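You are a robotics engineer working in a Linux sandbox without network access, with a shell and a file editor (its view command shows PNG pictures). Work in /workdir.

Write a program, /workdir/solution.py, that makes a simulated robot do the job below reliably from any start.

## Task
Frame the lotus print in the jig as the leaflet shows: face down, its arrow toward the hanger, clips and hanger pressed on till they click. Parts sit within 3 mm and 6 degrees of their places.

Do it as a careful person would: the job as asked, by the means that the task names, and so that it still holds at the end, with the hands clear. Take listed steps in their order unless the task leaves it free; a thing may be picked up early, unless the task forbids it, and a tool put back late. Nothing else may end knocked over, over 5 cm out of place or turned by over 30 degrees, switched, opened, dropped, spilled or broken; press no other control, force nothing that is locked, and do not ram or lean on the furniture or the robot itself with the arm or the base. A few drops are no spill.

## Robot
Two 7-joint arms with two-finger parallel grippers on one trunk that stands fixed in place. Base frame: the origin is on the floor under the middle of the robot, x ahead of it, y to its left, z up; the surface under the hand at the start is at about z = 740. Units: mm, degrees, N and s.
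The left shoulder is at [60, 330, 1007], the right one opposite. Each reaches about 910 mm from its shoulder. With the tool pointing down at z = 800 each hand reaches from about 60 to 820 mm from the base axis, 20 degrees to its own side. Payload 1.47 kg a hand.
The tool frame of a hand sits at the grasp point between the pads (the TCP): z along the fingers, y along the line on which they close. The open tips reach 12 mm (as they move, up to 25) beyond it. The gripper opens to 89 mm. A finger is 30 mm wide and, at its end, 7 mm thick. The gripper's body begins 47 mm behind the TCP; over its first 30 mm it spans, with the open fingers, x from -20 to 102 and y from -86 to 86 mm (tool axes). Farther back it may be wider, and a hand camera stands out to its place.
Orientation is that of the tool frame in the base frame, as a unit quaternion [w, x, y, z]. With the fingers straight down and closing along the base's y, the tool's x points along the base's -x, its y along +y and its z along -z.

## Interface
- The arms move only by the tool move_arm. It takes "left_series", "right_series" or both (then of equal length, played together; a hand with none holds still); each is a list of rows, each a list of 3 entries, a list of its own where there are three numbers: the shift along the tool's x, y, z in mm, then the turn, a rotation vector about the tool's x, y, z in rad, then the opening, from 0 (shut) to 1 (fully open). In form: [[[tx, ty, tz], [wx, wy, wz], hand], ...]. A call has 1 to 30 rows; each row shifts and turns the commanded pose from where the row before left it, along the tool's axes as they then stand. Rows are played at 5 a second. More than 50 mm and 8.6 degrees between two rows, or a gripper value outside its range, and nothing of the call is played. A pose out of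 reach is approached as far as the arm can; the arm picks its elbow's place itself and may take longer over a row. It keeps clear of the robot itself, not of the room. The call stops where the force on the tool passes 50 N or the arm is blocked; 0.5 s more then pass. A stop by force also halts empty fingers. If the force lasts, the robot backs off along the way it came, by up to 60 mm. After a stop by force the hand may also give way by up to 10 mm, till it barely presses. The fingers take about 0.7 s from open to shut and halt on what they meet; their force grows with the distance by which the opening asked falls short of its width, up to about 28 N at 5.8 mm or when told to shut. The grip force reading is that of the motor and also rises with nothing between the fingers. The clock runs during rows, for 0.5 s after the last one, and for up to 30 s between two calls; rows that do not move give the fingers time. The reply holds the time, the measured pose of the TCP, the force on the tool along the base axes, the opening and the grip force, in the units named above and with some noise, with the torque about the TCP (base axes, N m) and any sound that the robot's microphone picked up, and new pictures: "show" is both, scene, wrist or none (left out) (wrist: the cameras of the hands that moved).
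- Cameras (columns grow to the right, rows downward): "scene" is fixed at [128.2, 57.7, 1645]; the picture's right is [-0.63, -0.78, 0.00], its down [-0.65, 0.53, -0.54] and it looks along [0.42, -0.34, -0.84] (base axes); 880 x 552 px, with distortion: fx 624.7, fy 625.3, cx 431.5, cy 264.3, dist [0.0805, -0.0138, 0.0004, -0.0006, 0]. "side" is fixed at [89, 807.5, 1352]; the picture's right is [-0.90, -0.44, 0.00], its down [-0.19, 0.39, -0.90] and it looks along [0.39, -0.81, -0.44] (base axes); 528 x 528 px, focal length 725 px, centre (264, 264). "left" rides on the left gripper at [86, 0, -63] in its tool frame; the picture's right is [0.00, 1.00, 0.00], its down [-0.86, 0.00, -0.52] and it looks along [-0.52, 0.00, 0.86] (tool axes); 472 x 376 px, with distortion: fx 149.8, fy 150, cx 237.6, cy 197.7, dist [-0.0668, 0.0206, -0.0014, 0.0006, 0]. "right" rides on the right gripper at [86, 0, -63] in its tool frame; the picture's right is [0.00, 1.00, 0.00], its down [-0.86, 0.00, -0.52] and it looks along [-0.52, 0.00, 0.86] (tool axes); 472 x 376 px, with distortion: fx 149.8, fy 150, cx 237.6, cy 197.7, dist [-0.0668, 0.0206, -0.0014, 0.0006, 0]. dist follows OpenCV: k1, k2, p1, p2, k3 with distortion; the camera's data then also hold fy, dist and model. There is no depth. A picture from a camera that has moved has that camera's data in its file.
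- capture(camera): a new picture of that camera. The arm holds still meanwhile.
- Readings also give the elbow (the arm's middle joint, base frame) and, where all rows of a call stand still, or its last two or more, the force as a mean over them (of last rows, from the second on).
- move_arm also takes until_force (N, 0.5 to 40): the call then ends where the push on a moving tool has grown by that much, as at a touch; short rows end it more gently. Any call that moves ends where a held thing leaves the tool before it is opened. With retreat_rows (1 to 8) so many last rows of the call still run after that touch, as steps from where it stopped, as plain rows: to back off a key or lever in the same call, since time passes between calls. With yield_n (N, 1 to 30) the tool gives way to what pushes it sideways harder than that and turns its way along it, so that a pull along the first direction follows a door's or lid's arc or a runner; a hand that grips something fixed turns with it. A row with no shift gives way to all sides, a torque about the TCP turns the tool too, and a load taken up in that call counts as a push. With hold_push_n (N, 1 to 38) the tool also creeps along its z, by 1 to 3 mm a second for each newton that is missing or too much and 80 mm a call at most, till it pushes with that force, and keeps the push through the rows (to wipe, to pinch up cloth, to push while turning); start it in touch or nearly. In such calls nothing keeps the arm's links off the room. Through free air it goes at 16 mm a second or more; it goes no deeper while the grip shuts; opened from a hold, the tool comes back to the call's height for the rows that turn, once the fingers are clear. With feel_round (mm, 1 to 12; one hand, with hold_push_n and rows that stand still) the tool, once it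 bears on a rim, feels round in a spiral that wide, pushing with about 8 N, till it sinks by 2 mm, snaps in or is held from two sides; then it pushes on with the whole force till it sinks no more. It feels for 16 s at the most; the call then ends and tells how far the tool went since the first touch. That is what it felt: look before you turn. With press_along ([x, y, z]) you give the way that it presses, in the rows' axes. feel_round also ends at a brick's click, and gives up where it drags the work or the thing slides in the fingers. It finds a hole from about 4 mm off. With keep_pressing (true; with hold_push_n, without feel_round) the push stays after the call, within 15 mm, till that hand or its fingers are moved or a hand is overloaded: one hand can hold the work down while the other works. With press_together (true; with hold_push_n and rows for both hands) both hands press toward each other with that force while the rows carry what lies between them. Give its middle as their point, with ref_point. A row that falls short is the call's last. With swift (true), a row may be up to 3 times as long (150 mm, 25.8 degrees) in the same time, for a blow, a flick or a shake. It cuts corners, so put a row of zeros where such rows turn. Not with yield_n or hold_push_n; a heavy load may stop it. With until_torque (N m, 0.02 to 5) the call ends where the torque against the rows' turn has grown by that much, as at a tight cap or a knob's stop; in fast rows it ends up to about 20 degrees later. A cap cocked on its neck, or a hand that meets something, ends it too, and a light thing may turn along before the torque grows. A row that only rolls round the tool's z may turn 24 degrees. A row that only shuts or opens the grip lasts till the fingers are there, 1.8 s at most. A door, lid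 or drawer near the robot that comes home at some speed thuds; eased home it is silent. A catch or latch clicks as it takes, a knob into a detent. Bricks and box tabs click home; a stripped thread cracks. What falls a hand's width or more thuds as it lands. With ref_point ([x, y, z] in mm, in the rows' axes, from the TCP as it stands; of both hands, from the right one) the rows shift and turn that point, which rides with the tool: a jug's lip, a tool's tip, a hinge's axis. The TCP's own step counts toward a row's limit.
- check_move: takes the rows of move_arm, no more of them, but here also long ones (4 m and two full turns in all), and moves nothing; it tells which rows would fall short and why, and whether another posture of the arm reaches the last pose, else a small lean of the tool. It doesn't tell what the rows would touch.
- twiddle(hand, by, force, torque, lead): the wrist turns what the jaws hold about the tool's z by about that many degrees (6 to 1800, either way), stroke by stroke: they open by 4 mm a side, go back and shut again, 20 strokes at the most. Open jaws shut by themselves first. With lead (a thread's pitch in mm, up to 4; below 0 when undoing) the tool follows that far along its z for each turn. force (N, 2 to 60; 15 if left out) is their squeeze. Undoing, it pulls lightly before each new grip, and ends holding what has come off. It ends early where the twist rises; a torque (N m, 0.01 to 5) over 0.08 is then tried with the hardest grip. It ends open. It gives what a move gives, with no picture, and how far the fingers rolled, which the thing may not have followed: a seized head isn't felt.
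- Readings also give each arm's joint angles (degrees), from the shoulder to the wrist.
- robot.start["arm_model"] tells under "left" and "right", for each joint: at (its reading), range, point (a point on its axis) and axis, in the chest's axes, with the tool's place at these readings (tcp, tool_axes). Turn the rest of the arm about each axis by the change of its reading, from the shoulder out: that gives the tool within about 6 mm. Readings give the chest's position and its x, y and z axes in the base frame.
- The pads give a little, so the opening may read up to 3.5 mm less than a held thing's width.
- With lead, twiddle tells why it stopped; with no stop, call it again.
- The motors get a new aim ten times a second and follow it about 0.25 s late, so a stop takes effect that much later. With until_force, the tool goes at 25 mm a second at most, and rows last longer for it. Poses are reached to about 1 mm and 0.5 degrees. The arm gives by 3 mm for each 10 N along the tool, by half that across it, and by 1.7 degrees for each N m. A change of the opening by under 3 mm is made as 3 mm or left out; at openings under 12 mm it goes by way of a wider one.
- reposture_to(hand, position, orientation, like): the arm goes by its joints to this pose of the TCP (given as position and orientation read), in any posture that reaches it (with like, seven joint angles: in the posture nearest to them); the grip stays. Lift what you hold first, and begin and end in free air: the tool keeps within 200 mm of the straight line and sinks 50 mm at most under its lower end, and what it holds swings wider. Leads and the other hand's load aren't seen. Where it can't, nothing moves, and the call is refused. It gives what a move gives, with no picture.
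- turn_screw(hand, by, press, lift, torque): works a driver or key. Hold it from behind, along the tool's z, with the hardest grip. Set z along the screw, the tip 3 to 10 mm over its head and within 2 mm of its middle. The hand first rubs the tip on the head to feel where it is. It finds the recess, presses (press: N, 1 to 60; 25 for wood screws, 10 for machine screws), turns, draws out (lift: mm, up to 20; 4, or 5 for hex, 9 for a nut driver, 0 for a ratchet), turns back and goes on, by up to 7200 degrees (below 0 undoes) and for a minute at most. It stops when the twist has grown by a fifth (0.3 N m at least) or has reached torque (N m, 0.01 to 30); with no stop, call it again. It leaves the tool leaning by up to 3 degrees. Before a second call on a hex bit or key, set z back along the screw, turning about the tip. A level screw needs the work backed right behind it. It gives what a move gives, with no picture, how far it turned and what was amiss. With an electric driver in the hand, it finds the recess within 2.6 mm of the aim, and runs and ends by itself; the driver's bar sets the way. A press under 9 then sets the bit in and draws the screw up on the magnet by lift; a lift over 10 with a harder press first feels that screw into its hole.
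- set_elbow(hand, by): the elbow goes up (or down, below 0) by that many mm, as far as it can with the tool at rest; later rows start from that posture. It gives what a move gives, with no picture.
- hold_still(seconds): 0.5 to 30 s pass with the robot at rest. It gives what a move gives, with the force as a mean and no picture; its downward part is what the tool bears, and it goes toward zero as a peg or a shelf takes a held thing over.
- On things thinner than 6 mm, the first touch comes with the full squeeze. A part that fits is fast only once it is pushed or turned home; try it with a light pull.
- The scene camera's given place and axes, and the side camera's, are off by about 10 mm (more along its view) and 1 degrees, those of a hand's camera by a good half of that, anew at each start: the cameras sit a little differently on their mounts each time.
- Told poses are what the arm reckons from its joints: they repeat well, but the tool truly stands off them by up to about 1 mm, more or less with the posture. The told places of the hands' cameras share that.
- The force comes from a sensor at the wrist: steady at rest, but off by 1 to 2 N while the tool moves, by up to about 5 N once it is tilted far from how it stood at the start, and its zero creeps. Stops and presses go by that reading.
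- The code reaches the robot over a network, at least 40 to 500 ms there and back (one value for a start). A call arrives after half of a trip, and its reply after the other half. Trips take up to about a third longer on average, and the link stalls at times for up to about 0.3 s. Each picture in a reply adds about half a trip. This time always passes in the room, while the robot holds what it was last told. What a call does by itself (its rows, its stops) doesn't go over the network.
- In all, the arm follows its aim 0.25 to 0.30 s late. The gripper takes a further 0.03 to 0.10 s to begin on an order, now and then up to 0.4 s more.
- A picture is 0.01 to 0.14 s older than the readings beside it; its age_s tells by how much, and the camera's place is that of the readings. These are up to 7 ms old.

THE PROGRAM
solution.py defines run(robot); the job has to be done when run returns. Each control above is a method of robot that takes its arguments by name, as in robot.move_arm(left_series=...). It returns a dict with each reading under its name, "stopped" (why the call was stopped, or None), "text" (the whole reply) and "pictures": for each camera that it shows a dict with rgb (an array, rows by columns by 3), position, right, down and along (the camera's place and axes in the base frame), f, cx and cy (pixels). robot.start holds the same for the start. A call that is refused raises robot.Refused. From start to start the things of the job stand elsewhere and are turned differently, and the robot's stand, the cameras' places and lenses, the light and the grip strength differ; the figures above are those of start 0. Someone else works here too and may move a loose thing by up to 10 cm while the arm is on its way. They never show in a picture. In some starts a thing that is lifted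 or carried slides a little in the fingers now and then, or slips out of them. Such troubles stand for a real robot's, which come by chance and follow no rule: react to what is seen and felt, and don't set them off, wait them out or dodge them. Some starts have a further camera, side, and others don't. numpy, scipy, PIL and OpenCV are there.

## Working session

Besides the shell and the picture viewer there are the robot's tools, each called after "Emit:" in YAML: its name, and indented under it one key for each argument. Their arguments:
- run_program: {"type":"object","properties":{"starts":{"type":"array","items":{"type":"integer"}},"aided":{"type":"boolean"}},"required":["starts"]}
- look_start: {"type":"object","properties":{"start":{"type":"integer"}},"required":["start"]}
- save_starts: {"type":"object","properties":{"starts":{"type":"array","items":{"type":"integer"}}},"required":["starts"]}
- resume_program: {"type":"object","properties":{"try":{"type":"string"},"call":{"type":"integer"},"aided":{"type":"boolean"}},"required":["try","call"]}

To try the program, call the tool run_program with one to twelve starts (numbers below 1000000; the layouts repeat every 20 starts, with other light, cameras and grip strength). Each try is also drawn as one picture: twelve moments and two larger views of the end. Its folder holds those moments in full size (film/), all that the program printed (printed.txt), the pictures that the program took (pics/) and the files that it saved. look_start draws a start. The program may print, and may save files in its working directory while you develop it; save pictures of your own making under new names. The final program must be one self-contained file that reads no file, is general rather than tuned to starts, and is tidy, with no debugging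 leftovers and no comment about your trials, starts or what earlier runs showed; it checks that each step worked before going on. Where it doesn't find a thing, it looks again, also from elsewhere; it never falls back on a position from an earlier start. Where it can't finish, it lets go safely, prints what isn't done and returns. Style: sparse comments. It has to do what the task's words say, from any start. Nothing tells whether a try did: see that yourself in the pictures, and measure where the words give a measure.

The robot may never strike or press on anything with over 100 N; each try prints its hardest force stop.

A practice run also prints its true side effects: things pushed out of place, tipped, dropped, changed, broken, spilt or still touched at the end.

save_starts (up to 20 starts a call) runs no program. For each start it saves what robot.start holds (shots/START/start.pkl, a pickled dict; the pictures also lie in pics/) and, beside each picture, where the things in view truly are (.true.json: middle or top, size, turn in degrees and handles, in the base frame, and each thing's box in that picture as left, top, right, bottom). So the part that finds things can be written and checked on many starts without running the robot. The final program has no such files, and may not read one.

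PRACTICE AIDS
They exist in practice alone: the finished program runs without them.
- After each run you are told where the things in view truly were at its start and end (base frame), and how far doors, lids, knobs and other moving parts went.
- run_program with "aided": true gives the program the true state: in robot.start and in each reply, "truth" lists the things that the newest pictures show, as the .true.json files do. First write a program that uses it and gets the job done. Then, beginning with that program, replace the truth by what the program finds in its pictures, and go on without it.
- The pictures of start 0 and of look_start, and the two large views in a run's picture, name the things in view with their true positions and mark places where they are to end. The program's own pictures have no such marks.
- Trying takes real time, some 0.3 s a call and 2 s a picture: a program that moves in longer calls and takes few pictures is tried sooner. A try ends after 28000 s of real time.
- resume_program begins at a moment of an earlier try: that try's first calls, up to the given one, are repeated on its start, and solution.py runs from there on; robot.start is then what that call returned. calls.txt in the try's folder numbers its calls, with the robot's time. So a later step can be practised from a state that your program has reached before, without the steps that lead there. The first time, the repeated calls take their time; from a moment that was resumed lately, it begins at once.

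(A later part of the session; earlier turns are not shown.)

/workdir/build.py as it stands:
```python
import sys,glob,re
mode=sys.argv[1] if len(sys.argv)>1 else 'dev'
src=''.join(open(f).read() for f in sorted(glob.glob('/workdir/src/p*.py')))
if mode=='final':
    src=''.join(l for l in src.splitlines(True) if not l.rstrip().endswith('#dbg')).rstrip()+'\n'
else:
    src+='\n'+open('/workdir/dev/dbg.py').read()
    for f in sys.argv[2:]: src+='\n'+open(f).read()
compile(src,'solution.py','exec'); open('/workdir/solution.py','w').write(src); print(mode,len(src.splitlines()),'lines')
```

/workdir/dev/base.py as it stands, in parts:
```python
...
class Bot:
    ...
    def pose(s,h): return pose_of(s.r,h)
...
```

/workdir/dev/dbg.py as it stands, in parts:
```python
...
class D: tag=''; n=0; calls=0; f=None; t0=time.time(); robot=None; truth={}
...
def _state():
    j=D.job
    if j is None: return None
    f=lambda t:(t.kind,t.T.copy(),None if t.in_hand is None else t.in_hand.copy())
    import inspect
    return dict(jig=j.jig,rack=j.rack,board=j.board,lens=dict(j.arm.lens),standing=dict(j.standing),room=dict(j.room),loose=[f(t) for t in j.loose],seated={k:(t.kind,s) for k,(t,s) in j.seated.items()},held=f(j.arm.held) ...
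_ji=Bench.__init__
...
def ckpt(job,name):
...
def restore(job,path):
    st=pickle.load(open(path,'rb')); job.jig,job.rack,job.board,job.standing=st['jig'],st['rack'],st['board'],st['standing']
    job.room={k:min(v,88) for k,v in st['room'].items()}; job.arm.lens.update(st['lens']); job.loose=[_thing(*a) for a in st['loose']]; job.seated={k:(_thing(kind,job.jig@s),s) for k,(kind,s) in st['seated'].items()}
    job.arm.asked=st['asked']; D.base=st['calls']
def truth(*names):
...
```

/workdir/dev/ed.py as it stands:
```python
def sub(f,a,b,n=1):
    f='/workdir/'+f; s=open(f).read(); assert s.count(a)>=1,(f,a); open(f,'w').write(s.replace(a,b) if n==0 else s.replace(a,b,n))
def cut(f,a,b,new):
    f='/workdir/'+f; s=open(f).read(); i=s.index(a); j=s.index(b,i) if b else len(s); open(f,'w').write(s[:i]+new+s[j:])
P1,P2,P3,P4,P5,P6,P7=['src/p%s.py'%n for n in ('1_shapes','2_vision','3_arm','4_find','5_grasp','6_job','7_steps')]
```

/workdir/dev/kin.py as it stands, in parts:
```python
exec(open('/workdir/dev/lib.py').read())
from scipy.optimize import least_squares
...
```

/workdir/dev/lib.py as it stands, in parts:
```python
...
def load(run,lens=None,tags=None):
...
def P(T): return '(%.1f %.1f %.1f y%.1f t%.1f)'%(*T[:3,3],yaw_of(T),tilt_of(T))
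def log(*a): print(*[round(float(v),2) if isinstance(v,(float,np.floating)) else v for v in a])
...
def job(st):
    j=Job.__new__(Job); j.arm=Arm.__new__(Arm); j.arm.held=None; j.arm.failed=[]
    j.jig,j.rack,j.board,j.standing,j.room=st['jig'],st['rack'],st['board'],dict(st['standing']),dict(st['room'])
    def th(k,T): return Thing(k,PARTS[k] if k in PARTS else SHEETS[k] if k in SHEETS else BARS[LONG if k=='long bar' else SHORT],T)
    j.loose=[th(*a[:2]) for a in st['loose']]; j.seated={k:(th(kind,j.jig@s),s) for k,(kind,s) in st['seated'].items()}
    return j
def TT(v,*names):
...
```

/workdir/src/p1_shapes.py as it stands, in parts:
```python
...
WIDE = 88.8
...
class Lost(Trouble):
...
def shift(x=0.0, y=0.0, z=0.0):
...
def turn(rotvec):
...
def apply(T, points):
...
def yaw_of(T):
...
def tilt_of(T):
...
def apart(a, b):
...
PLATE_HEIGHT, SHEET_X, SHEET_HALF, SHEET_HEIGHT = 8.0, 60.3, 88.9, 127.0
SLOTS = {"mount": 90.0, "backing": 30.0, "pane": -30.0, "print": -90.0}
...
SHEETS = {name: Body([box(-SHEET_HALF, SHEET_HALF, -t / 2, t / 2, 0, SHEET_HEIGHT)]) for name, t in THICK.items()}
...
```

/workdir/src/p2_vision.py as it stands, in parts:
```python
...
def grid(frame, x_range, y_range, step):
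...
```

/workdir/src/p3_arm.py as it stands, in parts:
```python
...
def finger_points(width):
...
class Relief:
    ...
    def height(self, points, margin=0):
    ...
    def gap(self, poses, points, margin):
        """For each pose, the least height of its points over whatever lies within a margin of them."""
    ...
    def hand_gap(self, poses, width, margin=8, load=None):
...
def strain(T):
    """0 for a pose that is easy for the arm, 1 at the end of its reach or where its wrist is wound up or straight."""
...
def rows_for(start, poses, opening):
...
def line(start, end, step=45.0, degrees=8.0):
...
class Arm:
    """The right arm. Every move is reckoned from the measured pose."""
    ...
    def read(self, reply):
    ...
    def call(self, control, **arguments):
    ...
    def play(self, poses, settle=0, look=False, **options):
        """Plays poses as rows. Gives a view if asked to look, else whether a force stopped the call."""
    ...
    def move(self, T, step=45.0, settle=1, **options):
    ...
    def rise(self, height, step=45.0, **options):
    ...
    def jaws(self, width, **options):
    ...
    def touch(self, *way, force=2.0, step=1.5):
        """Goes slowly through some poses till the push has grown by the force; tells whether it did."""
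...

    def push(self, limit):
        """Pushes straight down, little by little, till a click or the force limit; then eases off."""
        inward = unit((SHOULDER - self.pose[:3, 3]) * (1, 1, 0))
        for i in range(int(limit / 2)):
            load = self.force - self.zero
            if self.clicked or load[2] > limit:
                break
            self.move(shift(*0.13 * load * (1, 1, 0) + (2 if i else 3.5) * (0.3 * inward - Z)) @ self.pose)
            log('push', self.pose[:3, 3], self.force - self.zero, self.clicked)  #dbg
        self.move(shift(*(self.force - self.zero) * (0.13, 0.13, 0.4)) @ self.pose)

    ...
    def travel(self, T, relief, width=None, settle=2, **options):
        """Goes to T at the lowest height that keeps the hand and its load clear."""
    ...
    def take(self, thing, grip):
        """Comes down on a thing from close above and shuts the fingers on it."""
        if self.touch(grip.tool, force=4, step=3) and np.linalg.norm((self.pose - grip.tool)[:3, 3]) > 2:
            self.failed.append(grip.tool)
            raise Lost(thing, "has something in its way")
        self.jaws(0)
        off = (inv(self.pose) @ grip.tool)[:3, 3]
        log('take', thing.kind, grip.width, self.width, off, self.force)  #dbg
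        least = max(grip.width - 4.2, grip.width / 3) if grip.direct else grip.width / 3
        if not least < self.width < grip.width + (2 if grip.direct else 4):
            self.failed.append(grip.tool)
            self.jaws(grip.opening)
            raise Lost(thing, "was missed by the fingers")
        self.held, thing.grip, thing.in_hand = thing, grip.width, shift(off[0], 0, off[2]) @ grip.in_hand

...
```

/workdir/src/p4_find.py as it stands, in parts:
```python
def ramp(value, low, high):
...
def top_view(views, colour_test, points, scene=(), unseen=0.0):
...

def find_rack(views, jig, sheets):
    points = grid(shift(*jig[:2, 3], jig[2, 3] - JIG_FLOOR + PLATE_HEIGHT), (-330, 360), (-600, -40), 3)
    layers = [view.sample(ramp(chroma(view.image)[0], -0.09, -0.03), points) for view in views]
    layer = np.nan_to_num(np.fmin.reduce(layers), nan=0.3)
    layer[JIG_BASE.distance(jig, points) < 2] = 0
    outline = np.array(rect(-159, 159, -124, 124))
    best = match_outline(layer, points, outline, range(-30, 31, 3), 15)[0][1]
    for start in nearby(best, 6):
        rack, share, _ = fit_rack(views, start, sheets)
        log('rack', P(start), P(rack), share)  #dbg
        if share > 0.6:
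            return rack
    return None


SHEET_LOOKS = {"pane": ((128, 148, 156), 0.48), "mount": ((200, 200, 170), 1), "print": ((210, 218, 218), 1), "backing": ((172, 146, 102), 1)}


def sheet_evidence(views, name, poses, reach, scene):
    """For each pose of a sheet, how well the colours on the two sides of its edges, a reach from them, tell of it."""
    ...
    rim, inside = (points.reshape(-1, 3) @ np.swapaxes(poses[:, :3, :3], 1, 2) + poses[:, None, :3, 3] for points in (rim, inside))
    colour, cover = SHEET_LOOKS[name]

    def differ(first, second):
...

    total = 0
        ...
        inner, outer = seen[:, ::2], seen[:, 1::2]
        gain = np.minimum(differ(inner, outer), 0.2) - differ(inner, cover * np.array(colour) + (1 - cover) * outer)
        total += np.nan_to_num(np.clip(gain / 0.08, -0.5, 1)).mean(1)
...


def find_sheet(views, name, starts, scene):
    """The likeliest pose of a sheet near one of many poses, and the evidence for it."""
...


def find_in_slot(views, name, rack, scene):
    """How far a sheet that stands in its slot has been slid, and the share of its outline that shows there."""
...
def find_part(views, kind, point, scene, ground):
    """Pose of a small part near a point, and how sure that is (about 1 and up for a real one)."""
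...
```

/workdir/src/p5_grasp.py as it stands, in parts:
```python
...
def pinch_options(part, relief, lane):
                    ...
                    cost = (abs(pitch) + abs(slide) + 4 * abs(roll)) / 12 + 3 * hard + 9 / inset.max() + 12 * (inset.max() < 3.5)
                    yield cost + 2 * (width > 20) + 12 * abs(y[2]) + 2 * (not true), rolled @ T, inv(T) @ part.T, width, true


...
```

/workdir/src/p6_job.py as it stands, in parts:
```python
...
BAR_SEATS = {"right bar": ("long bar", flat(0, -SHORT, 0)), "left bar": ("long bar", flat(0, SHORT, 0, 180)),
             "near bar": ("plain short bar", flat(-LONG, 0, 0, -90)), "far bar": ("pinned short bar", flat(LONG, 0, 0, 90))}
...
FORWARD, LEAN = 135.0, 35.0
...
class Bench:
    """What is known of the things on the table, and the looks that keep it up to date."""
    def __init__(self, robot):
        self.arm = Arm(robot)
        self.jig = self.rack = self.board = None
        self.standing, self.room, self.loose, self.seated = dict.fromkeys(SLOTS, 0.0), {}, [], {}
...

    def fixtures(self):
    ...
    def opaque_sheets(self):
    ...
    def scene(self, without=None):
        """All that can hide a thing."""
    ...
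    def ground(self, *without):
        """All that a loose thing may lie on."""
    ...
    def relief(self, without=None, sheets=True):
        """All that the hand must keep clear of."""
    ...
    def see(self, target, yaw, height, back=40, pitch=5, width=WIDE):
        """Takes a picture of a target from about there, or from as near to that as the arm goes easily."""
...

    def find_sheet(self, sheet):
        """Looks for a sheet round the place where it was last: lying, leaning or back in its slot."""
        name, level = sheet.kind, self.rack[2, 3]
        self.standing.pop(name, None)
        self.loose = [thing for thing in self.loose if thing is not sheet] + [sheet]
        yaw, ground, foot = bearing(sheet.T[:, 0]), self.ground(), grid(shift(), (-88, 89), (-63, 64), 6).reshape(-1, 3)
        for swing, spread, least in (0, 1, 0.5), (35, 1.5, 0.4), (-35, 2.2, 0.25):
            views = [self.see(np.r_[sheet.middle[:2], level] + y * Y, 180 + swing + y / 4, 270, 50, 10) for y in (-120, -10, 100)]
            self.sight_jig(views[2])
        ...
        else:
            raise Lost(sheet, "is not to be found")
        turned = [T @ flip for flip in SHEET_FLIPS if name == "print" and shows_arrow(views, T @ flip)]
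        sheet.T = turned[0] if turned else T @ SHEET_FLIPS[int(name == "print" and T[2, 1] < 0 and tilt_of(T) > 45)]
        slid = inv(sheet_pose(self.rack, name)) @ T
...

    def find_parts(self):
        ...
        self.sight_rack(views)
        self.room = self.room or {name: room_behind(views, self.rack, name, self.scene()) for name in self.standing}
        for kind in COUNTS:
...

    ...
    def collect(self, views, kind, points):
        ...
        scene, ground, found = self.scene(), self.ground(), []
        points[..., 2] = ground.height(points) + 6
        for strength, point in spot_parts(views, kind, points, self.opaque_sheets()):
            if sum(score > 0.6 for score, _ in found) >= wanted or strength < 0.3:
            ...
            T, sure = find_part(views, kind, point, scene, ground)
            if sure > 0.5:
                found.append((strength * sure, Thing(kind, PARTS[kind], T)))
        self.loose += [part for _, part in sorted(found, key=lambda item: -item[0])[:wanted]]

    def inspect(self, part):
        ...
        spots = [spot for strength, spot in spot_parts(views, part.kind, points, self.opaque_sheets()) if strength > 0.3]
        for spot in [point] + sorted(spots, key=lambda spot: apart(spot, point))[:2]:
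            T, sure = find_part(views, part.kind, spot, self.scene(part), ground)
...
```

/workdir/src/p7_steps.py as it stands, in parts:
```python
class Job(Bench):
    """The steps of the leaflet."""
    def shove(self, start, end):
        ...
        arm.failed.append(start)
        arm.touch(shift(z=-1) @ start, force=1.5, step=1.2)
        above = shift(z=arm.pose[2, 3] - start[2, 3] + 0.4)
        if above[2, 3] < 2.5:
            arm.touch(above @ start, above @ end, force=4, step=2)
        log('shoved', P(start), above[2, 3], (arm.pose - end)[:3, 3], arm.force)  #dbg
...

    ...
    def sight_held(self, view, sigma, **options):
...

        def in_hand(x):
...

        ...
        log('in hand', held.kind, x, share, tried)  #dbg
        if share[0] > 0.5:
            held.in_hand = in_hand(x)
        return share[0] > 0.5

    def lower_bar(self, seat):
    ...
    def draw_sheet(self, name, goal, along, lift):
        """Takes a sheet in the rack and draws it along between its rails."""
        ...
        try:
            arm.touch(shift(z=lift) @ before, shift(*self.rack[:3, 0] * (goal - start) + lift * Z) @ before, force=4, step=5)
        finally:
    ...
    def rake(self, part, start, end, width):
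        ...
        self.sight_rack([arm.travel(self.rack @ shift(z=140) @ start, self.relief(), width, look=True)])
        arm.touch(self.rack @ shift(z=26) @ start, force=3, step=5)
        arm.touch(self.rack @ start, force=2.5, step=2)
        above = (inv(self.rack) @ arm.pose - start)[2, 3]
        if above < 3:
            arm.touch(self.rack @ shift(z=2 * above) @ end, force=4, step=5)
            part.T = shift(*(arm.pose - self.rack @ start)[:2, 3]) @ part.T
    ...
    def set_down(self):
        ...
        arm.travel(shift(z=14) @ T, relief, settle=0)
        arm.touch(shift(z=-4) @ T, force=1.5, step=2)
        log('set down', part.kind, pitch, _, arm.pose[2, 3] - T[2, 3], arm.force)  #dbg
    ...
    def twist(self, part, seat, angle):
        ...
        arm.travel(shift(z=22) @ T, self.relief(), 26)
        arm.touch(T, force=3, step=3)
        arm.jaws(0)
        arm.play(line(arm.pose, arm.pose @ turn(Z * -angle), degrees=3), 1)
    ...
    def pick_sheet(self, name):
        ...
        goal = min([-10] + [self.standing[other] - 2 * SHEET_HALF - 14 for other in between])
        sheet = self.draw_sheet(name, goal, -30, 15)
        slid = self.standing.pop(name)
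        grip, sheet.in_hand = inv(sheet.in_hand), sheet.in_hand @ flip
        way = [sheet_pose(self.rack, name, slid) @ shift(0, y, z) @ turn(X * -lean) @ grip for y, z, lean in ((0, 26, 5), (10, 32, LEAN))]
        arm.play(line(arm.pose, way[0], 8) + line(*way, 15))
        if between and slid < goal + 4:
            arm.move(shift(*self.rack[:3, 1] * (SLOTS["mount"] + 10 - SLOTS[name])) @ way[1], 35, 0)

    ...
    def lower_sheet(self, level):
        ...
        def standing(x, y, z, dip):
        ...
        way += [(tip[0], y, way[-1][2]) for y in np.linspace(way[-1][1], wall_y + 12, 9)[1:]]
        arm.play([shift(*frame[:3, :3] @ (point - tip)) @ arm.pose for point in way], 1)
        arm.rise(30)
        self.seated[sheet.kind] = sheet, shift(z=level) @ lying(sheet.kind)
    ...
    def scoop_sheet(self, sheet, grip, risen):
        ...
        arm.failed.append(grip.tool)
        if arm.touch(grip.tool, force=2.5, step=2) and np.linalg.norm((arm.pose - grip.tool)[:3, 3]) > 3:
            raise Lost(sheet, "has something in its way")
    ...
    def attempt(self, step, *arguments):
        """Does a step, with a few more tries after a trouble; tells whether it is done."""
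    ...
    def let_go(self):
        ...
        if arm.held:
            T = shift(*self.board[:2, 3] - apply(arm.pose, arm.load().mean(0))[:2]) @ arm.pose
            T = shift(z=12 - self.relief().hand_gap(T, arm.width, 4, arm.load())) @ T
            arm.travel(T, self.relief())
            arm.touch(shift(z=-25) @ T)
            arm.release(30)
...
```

```bash
cd /workdir/dev; cat > e1.py <<'E'
exec(open('ed.py').read())
sub(P3,'''    def push(self, limit):''','''    def reach(self, *way, force=3.0, step=3.0):
        """Like touch, for a way that should be free: goes on after a stop that does not repeat. Tells whether it got through."""
        for _ in range(4):
            before = self.pose
            if not self.touch(*way, force=force, step=step) or np.linalg.norm((self.pose - way[-1])[:3, 3]) < 2:
                return True
            if np.linalg.norm((self.pose - before)[:3, 3]) < 2.5:
                break
            way = way[-1:]
        return False

    def push(self, limit):''')
sub(P3,"if self.touch(grip.tool, force=4, step=3) and np.linalg.norm((self.pose - grip.tool)[:3, 3]) > 2:","if not self.reach(grip.tool, force=4):")
sub(P7,"if arm.touch(grip.tool, force=2.5, step=2) and np.linalg.norm((arm.pose - grip.tool)[:3, 3]) > 3:","if not arm.reach(grip.tool, force=2.5, step=2) and np.linalg.norm((arm.pose - grip.tool)[:3, 3]) > 3:")
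sub(P7,"arm.touch(shift(z=lift) @ before, shift(*self.rack","arm.reach(shift(z=lift) @ before, shift(*self.rack")
sub(P7,"arm.touch(self.rack @ shift(z=26) @ start, force=3, step=5)","arm.reach(self.rack @ shift(z=26) @ start, step=5)")
sub(P7,"arm.touch(self.rack @ start, force=2.5, step=2)","arm.reach(self.rack @ start, force=2.5, step=2)")
sub(P7,"arm.touch(self.rack @ shift(z=2 * above) @ end, force=4, step=5)","arm.reach(self.rack @ shift(z=2 * above) @ end, force=4, step=5)")
sub(P7,"        arm.touch(T, force=3, step=3)\n        arm.jaws(0)","        arm.reach(T)\n        arm.jaws(0)")
sub(P7,"arm.touch(shift(z=-1) @ start, force=1.5, step=1.2)","arm.reach(shift(z=-1) @ start, force=1.5, step=1.2)")
sub(P7,"arm.touch(above @ start, above @ end, force=4, step=2)","arm.reach(above @ start, above @ end, force=4, step=2)")
sub(P7,"arm.touch(shift(z=-4) @ T, force=1.5, step=2)","arm.reach(shift(z=-4) @ T, force=1.5, step=2)")
sub(P7,'''        sheet = self.draw_sheet(name, goal, -30, 15)
''','''        sheet = self.draw_sheet(name, goal if goal > -FORWARD else -10, -22, 15)
''')
sub(P7,'''        arm.play(line(arm.pose, way[0], 8) + line(*way, 15))
        if between and slid < goal + 4:
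            arm.move(''','''        if between and slid > goal + 8:
            arm.rise(30, 8)
            return
        arm.play(line(arm.pose, way[0], 8) + line(*way, 15))
        if between:
            arm.move(''')
sub(P7,'''        arm.play([shift(*frame[:3, :3] @ (point - tip)) @ arm.pose for point in way], 1)
''','''        poses = [shift(*frame[:3, :3] @ (point - tip)) @ arm.pose for point in way]
        lifts = np.maximum(1.5 - self.relief().gap(poses, finger_points(40), 5), 0)
        arm.play([shift(z=lift) @ T for lift, T in zip(lifts, poses)], 1)
''')
cut(P4,'SHEET_LOOKS = ','def sheet_evidence','''# A sheet's colour when it lies and when it stands, and how much it covers.
SHEET_LOOKS = {"pane": ((128, 148, 156), (128, 148, 156), 0.48), "mount": ((200, 200, 170), (118, 108, 83), 1),
               "print": ((210, 218, 218), (150, 152, 150), 1), "backing": ((172, 146, 102), (101, 80, 51), 1)}


''')
sub(P4,'''    colour, cover = SHEET_LOOKS[name]
''','''    lit, shaded, cover = SHEET_LOOKS[name]
    colour = shaded + abs(poses[:, None, 2, 1:2]) * np.subtract(lit, shaded)
''')
sub(P4,'cover * np.array(colour)','cover * colour')
sub(P4,'def find_rack(','''def table_front(views, rack):
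    """The x at which the table ends before the rack."""
    points = grid(shift(*rack[:2, 3], rack[2, 3] - PLATE_HEIGHT), (-330, -165), (-150, 200), 3)[::-1]
    bare = top_view(views, lambda a, b, light: ramp(-a, 0.06, 0.1), points, unseen=0.5).mean(1) > 0.4
    return points[np.r_[bare[:-1], False].argmin(), 0, 0]


def find_rack(''')
sub(P6,'''        self.room = self.room or {''','''        self.front = self.front or table_front(views, self.rack)
        self.room = self.room or {''')
sub(P6,'self.jig = self.rack = self.board = None','self.jig = self.rack = self.board = self.front = None')
sub(P6,'''        points[..., 2] = ground.height(points) + 6
        for strength''','''        points = points[points[..., 0].max(1) > self.front]
        points[..., 2] = ground.height(points) + 6
        for strength''')
sub(P6,'''            if sure > 0.5:
                found''','''            if sure > (0.3 if kind == "hanger" else 0.5):
                found''')
cut(P6,'''        for spot in [point] + sorted''',None,'''        fits = []
        for spot in [point] + sorted(spots, key=lambda spot: apart(spot, point))[:2]:
            fits.append(find_part(views, part.kind, spot, self.scene(part), ground))
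            if fits[-1][1] > 0.6:
                break
        T, sure = max(fits, key=lambda item: item[1])
        if sure < (0.3 if part.kind == "hanger" else 0.45):
            raise Lost(part)
        part.T = T @ turn(X * 180) if part.kind == "key" and T[2, 2] < 0 else T
''')
cut(P6,'    def find_sheet','        yaw, ground, foot','''    def find_sheet(self, sheet):
        """Looks for a sheet round the place where it was last: lying, leaning or in its slot."""
        name, level = sheet.kind, self.rack[2, 3]
        railed = self.standing.pop(name, None) is not None
        self.loose = [thing for thing in self.loose if thing is not sheet] + [sheet]
        if railed and self.find_in_slot(sheet):
            return
''')
sub(P6,'''        else:
            raise Lost(sheet, "is not to be found")
''','''        else:
            if not railed and self.find_in_slot(sheet):
                return
            raise Lost(sheet, "is not to be found")
''')
sub(P6,'    def find_sheet','''    def find_in_slot(self, sheet):
        """Tells whether a lost sheet stands in its slot."""
        middle = apply(self.rack, (SHEET_X - 20, SLOTS[sheet.kind], 0))
        views = [self.see(middle + y * Y, 180 + y / 4, 260, 50, 10) for y in (-110, 40, 110)]
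        slid, share = find_in_slot(views, sheet.kind, self.rack, self.fixtures() + self.opaque_sheets())
        if share > 0.45:
            self.loose.remove(sheet)
            self.standing[sheet.kind] = slid
        return share > 0.45

    def find_sheet''')
sub(P7,'''        if share[0] > 0.5:
            held.in_hand = in_hand(x)
        return share[0] > 0.5
''','''        if share[0] > 0.35:
            held.in_hand = in_hand(x)
        return share[0] > 0.35
''')
sub(P5,"yield cost + 2 * (width > 20) + 12 * abs(y[2]) + 2 * (not true), rolled","yield cost + 2 * (width > 20) + 12 * abs(y[2]) + 2 * (not true) + (width == 12), rolled")
cut(P7,'''            T = shift(*self.board[:2, 3] - apply''','''            arm.travel(T, self.relief())
            arm.touch(shift(z=-25)''','''            relief, over = self.relief(), shift(*self.board[:2, 3] - apply(arm.pose, arm.load().mean(0))[:2]) @ arm.pose
            poses = [shift(x, y) @ over for x in (0, -50) for y in range(-120, 121, 15)]
            T = min((shift(z=12 - relief.hand_gap(T, arm.width + 30, 4, arm.load())) @ T for T in poses), key=lambda T: T[2, 3] + 20 * strain(T))
''')
sub(P7,'''            arm.travel(T, self.relief())
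            arm.touch(shift(z=-25)''','''            arm.travel(T, relief)
            arm.reach(shift(z=-25)''')
sub('dev/dbg.py','return dict(jig=j.jig,','return dict(front=j.front,jig=j.jig,')
sub('dev/dbg.py',"job.arm.asked=st['asked'];","job.front=st.get('front',job.rack[0,3]-199); job.arm.asked=st['asked'];")
sub('dev/lib.py',"j.arm.failed=[]","j.arm.failed=[]; j.front=st.get('front',0)")
E
python3 e1.py; cat > t64.py <<'E'
from lib import *
import lib; lib.log=lambda *a:0
for s in 20,21,23,25,26,27,32,33,37,38,39:
    V=load('018_start%d'%s)[10:18]; r=V[-1].state['rack']; print(s,round(table_front(V,r)-r[0,3]),end='; ')
print()
for r,n in ('018_start23',74),('018_start23',77),('018_start38',70),('017_start24',3),('017_start24',6):
    W=load(r)[n:n+3]; j=job(W[0].state); it=iter(W*9); j.see=lambda *a:next(it); j.sight_jig=lambda v:0; j.find_in_slot=lambda s:False
    lib.log=lambda *a:print('  ',*a[:3]) 
    sh=[t for t in j.loose if t.kind in SHEETS][0]
    try: j.find_sheet(sh); print(r,sh.middle,TT(W[1],sh.kind))
    except Exception as e: print(e)
E
python3 t64.py | cut -c1-170
cat > bdrop.py <<'E'
BD={}
_play5=Arm.play
def _play6(self,poses,settle=0,look=False,**o):
    poses=list(poses); h=self.held
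    if h and 'bar' in h.kind and look and len(poses)>5 and BD['rng'].random()<0.62 and BD.get(BD['name'],0)<2:
        BD[BD['name']]=BD.get(BD['name'],0)+1
        k=int(BD['rng'].integers(1,min(len(poses)-1,26)))
        rows=rows_for(self.pose,poses[:k+2]+poses[:k+2][-1:]*2,0.0)
        for r in rows[k:]: r[2]=(h.grip+7)/WIDE
        self.held=None; self.call('move_arm',right_series=rows[:30]); self.asked=h.grip+7
        h.T=self.pose@h.in_hand; log('DROPPED',h.kind,k,len(poses),P(h.T))
        raise Lost(h,'was dropped')
    return _play5(self,poses,settle,look,**o)
Arm.play=_play6
_ffb=Bench.find_fallen_bar
def _ffb2(self,bar):
    try: _ffb(self,bar)
    finally:
        m=apply(bar.T,(0,17,9))
        if D.truth: log('TRUTH',min(truth('bar'),key=lambda t:apart(t[1],m)),'mine',m.round(),round(yaw_of(bar.T)),round(tilt_of(bar.T)))
Bench.find_fallen_bar=_ffb2
def _asm(self):
    for name in BAR_SEATS:
        BD['name']=name; ckpt(self,name)
        if not (self.attempt(self.seat_bar,name) or self.attempt(self.seat_bar,name)): return
Job.assemble=_asm
_run5=run
def run(robot):
    BD['rng']=np.random.default_rng(int(robot.start['pictures']['right']['rgb'].sum()))
    Job.find_parts=lambda s:0; Job.undone=lambda s:[n for n in BAR_SEATS if n not in s.seated]
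    _run5(robot)
E
cd ..; python3 build.py dev dev/bdrop.py
```

```text
20 -210; 21 -210; 23 -183; 25 -210; 26 -210; 27 -210; 32 -195; 33 -210; 37 -216; 38 -210; 39 -210; 
   sheet fits mount [0.13 0.1  0.12 0.09 0.12]
   sheet fits mount [0.12 0.13 0.15 0.12 0.12]
   sheet fits mount [0.12 0.16 0.11 0.13 0.11]
the mount is not to be found
   sheet fits mount [0.2  0.2  0.17 0.2  0.2 ]
   sheet fits mount [0.2  0.19 0.2  0.2  0.16]
   sheet fits mount [0.19 0.18 0.17 0.21 0.2 ]
the mount is not to be found
   sheet fits print [0.92 0.92 0.92 0.92 0.92]
   sheet found print (-59.1 -246.0 17.2 y8.8 t3.3)
018_start38 [ 398.95 -486.4   769.77] [('lotus print', [399.0, -486.0, 768.0], -81.0, 3)]
   sheet fits pane [0.75 0.75 0.75 0.75 0.75]
   sheet found pane (-43.8 -222.1 13.3 y-3.8 t10.0)
017_start24 [ 465.77 -411.88  767.96] [('clear pane', [466.0, -413.0, 766.0], -93.0, 10)]
   sheet fits pane [0.77 0.77 0.77 0.77 0.77]
   sheet found pane (-13.6 -97.4 14.0 y0.4 t17.2)
017_start24 [ 494.93 -286.69  768.58] [('clear pane', [494.0, -287.0, 768.0], -90.0, 17)]
dev 2393 lines
```

```bash
cd /workdir/dev; cat > e1.py <<'E'
exec(open('ed.py').read())
sub(P4,'''.mean(1) > 0.4
    return points[np.r_[bare[:-1], False].argmin(), 0, 0]''','''.mean(1)
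    return points[np.cumsum(bare - 0.3).argmax(), 0, 0]''')
E
python3 e1.py; python3 t64.py | head -1; cd ..; python3 build.py dev dev/bdrop.py
```

```text
20 -210; 21 -207; 23 -180; 25 -210; 26 -210; 27 -210; 32 -192; 33 -210; 37 -213; 38 -207; 39 -207; 
dev 2393 lines
```

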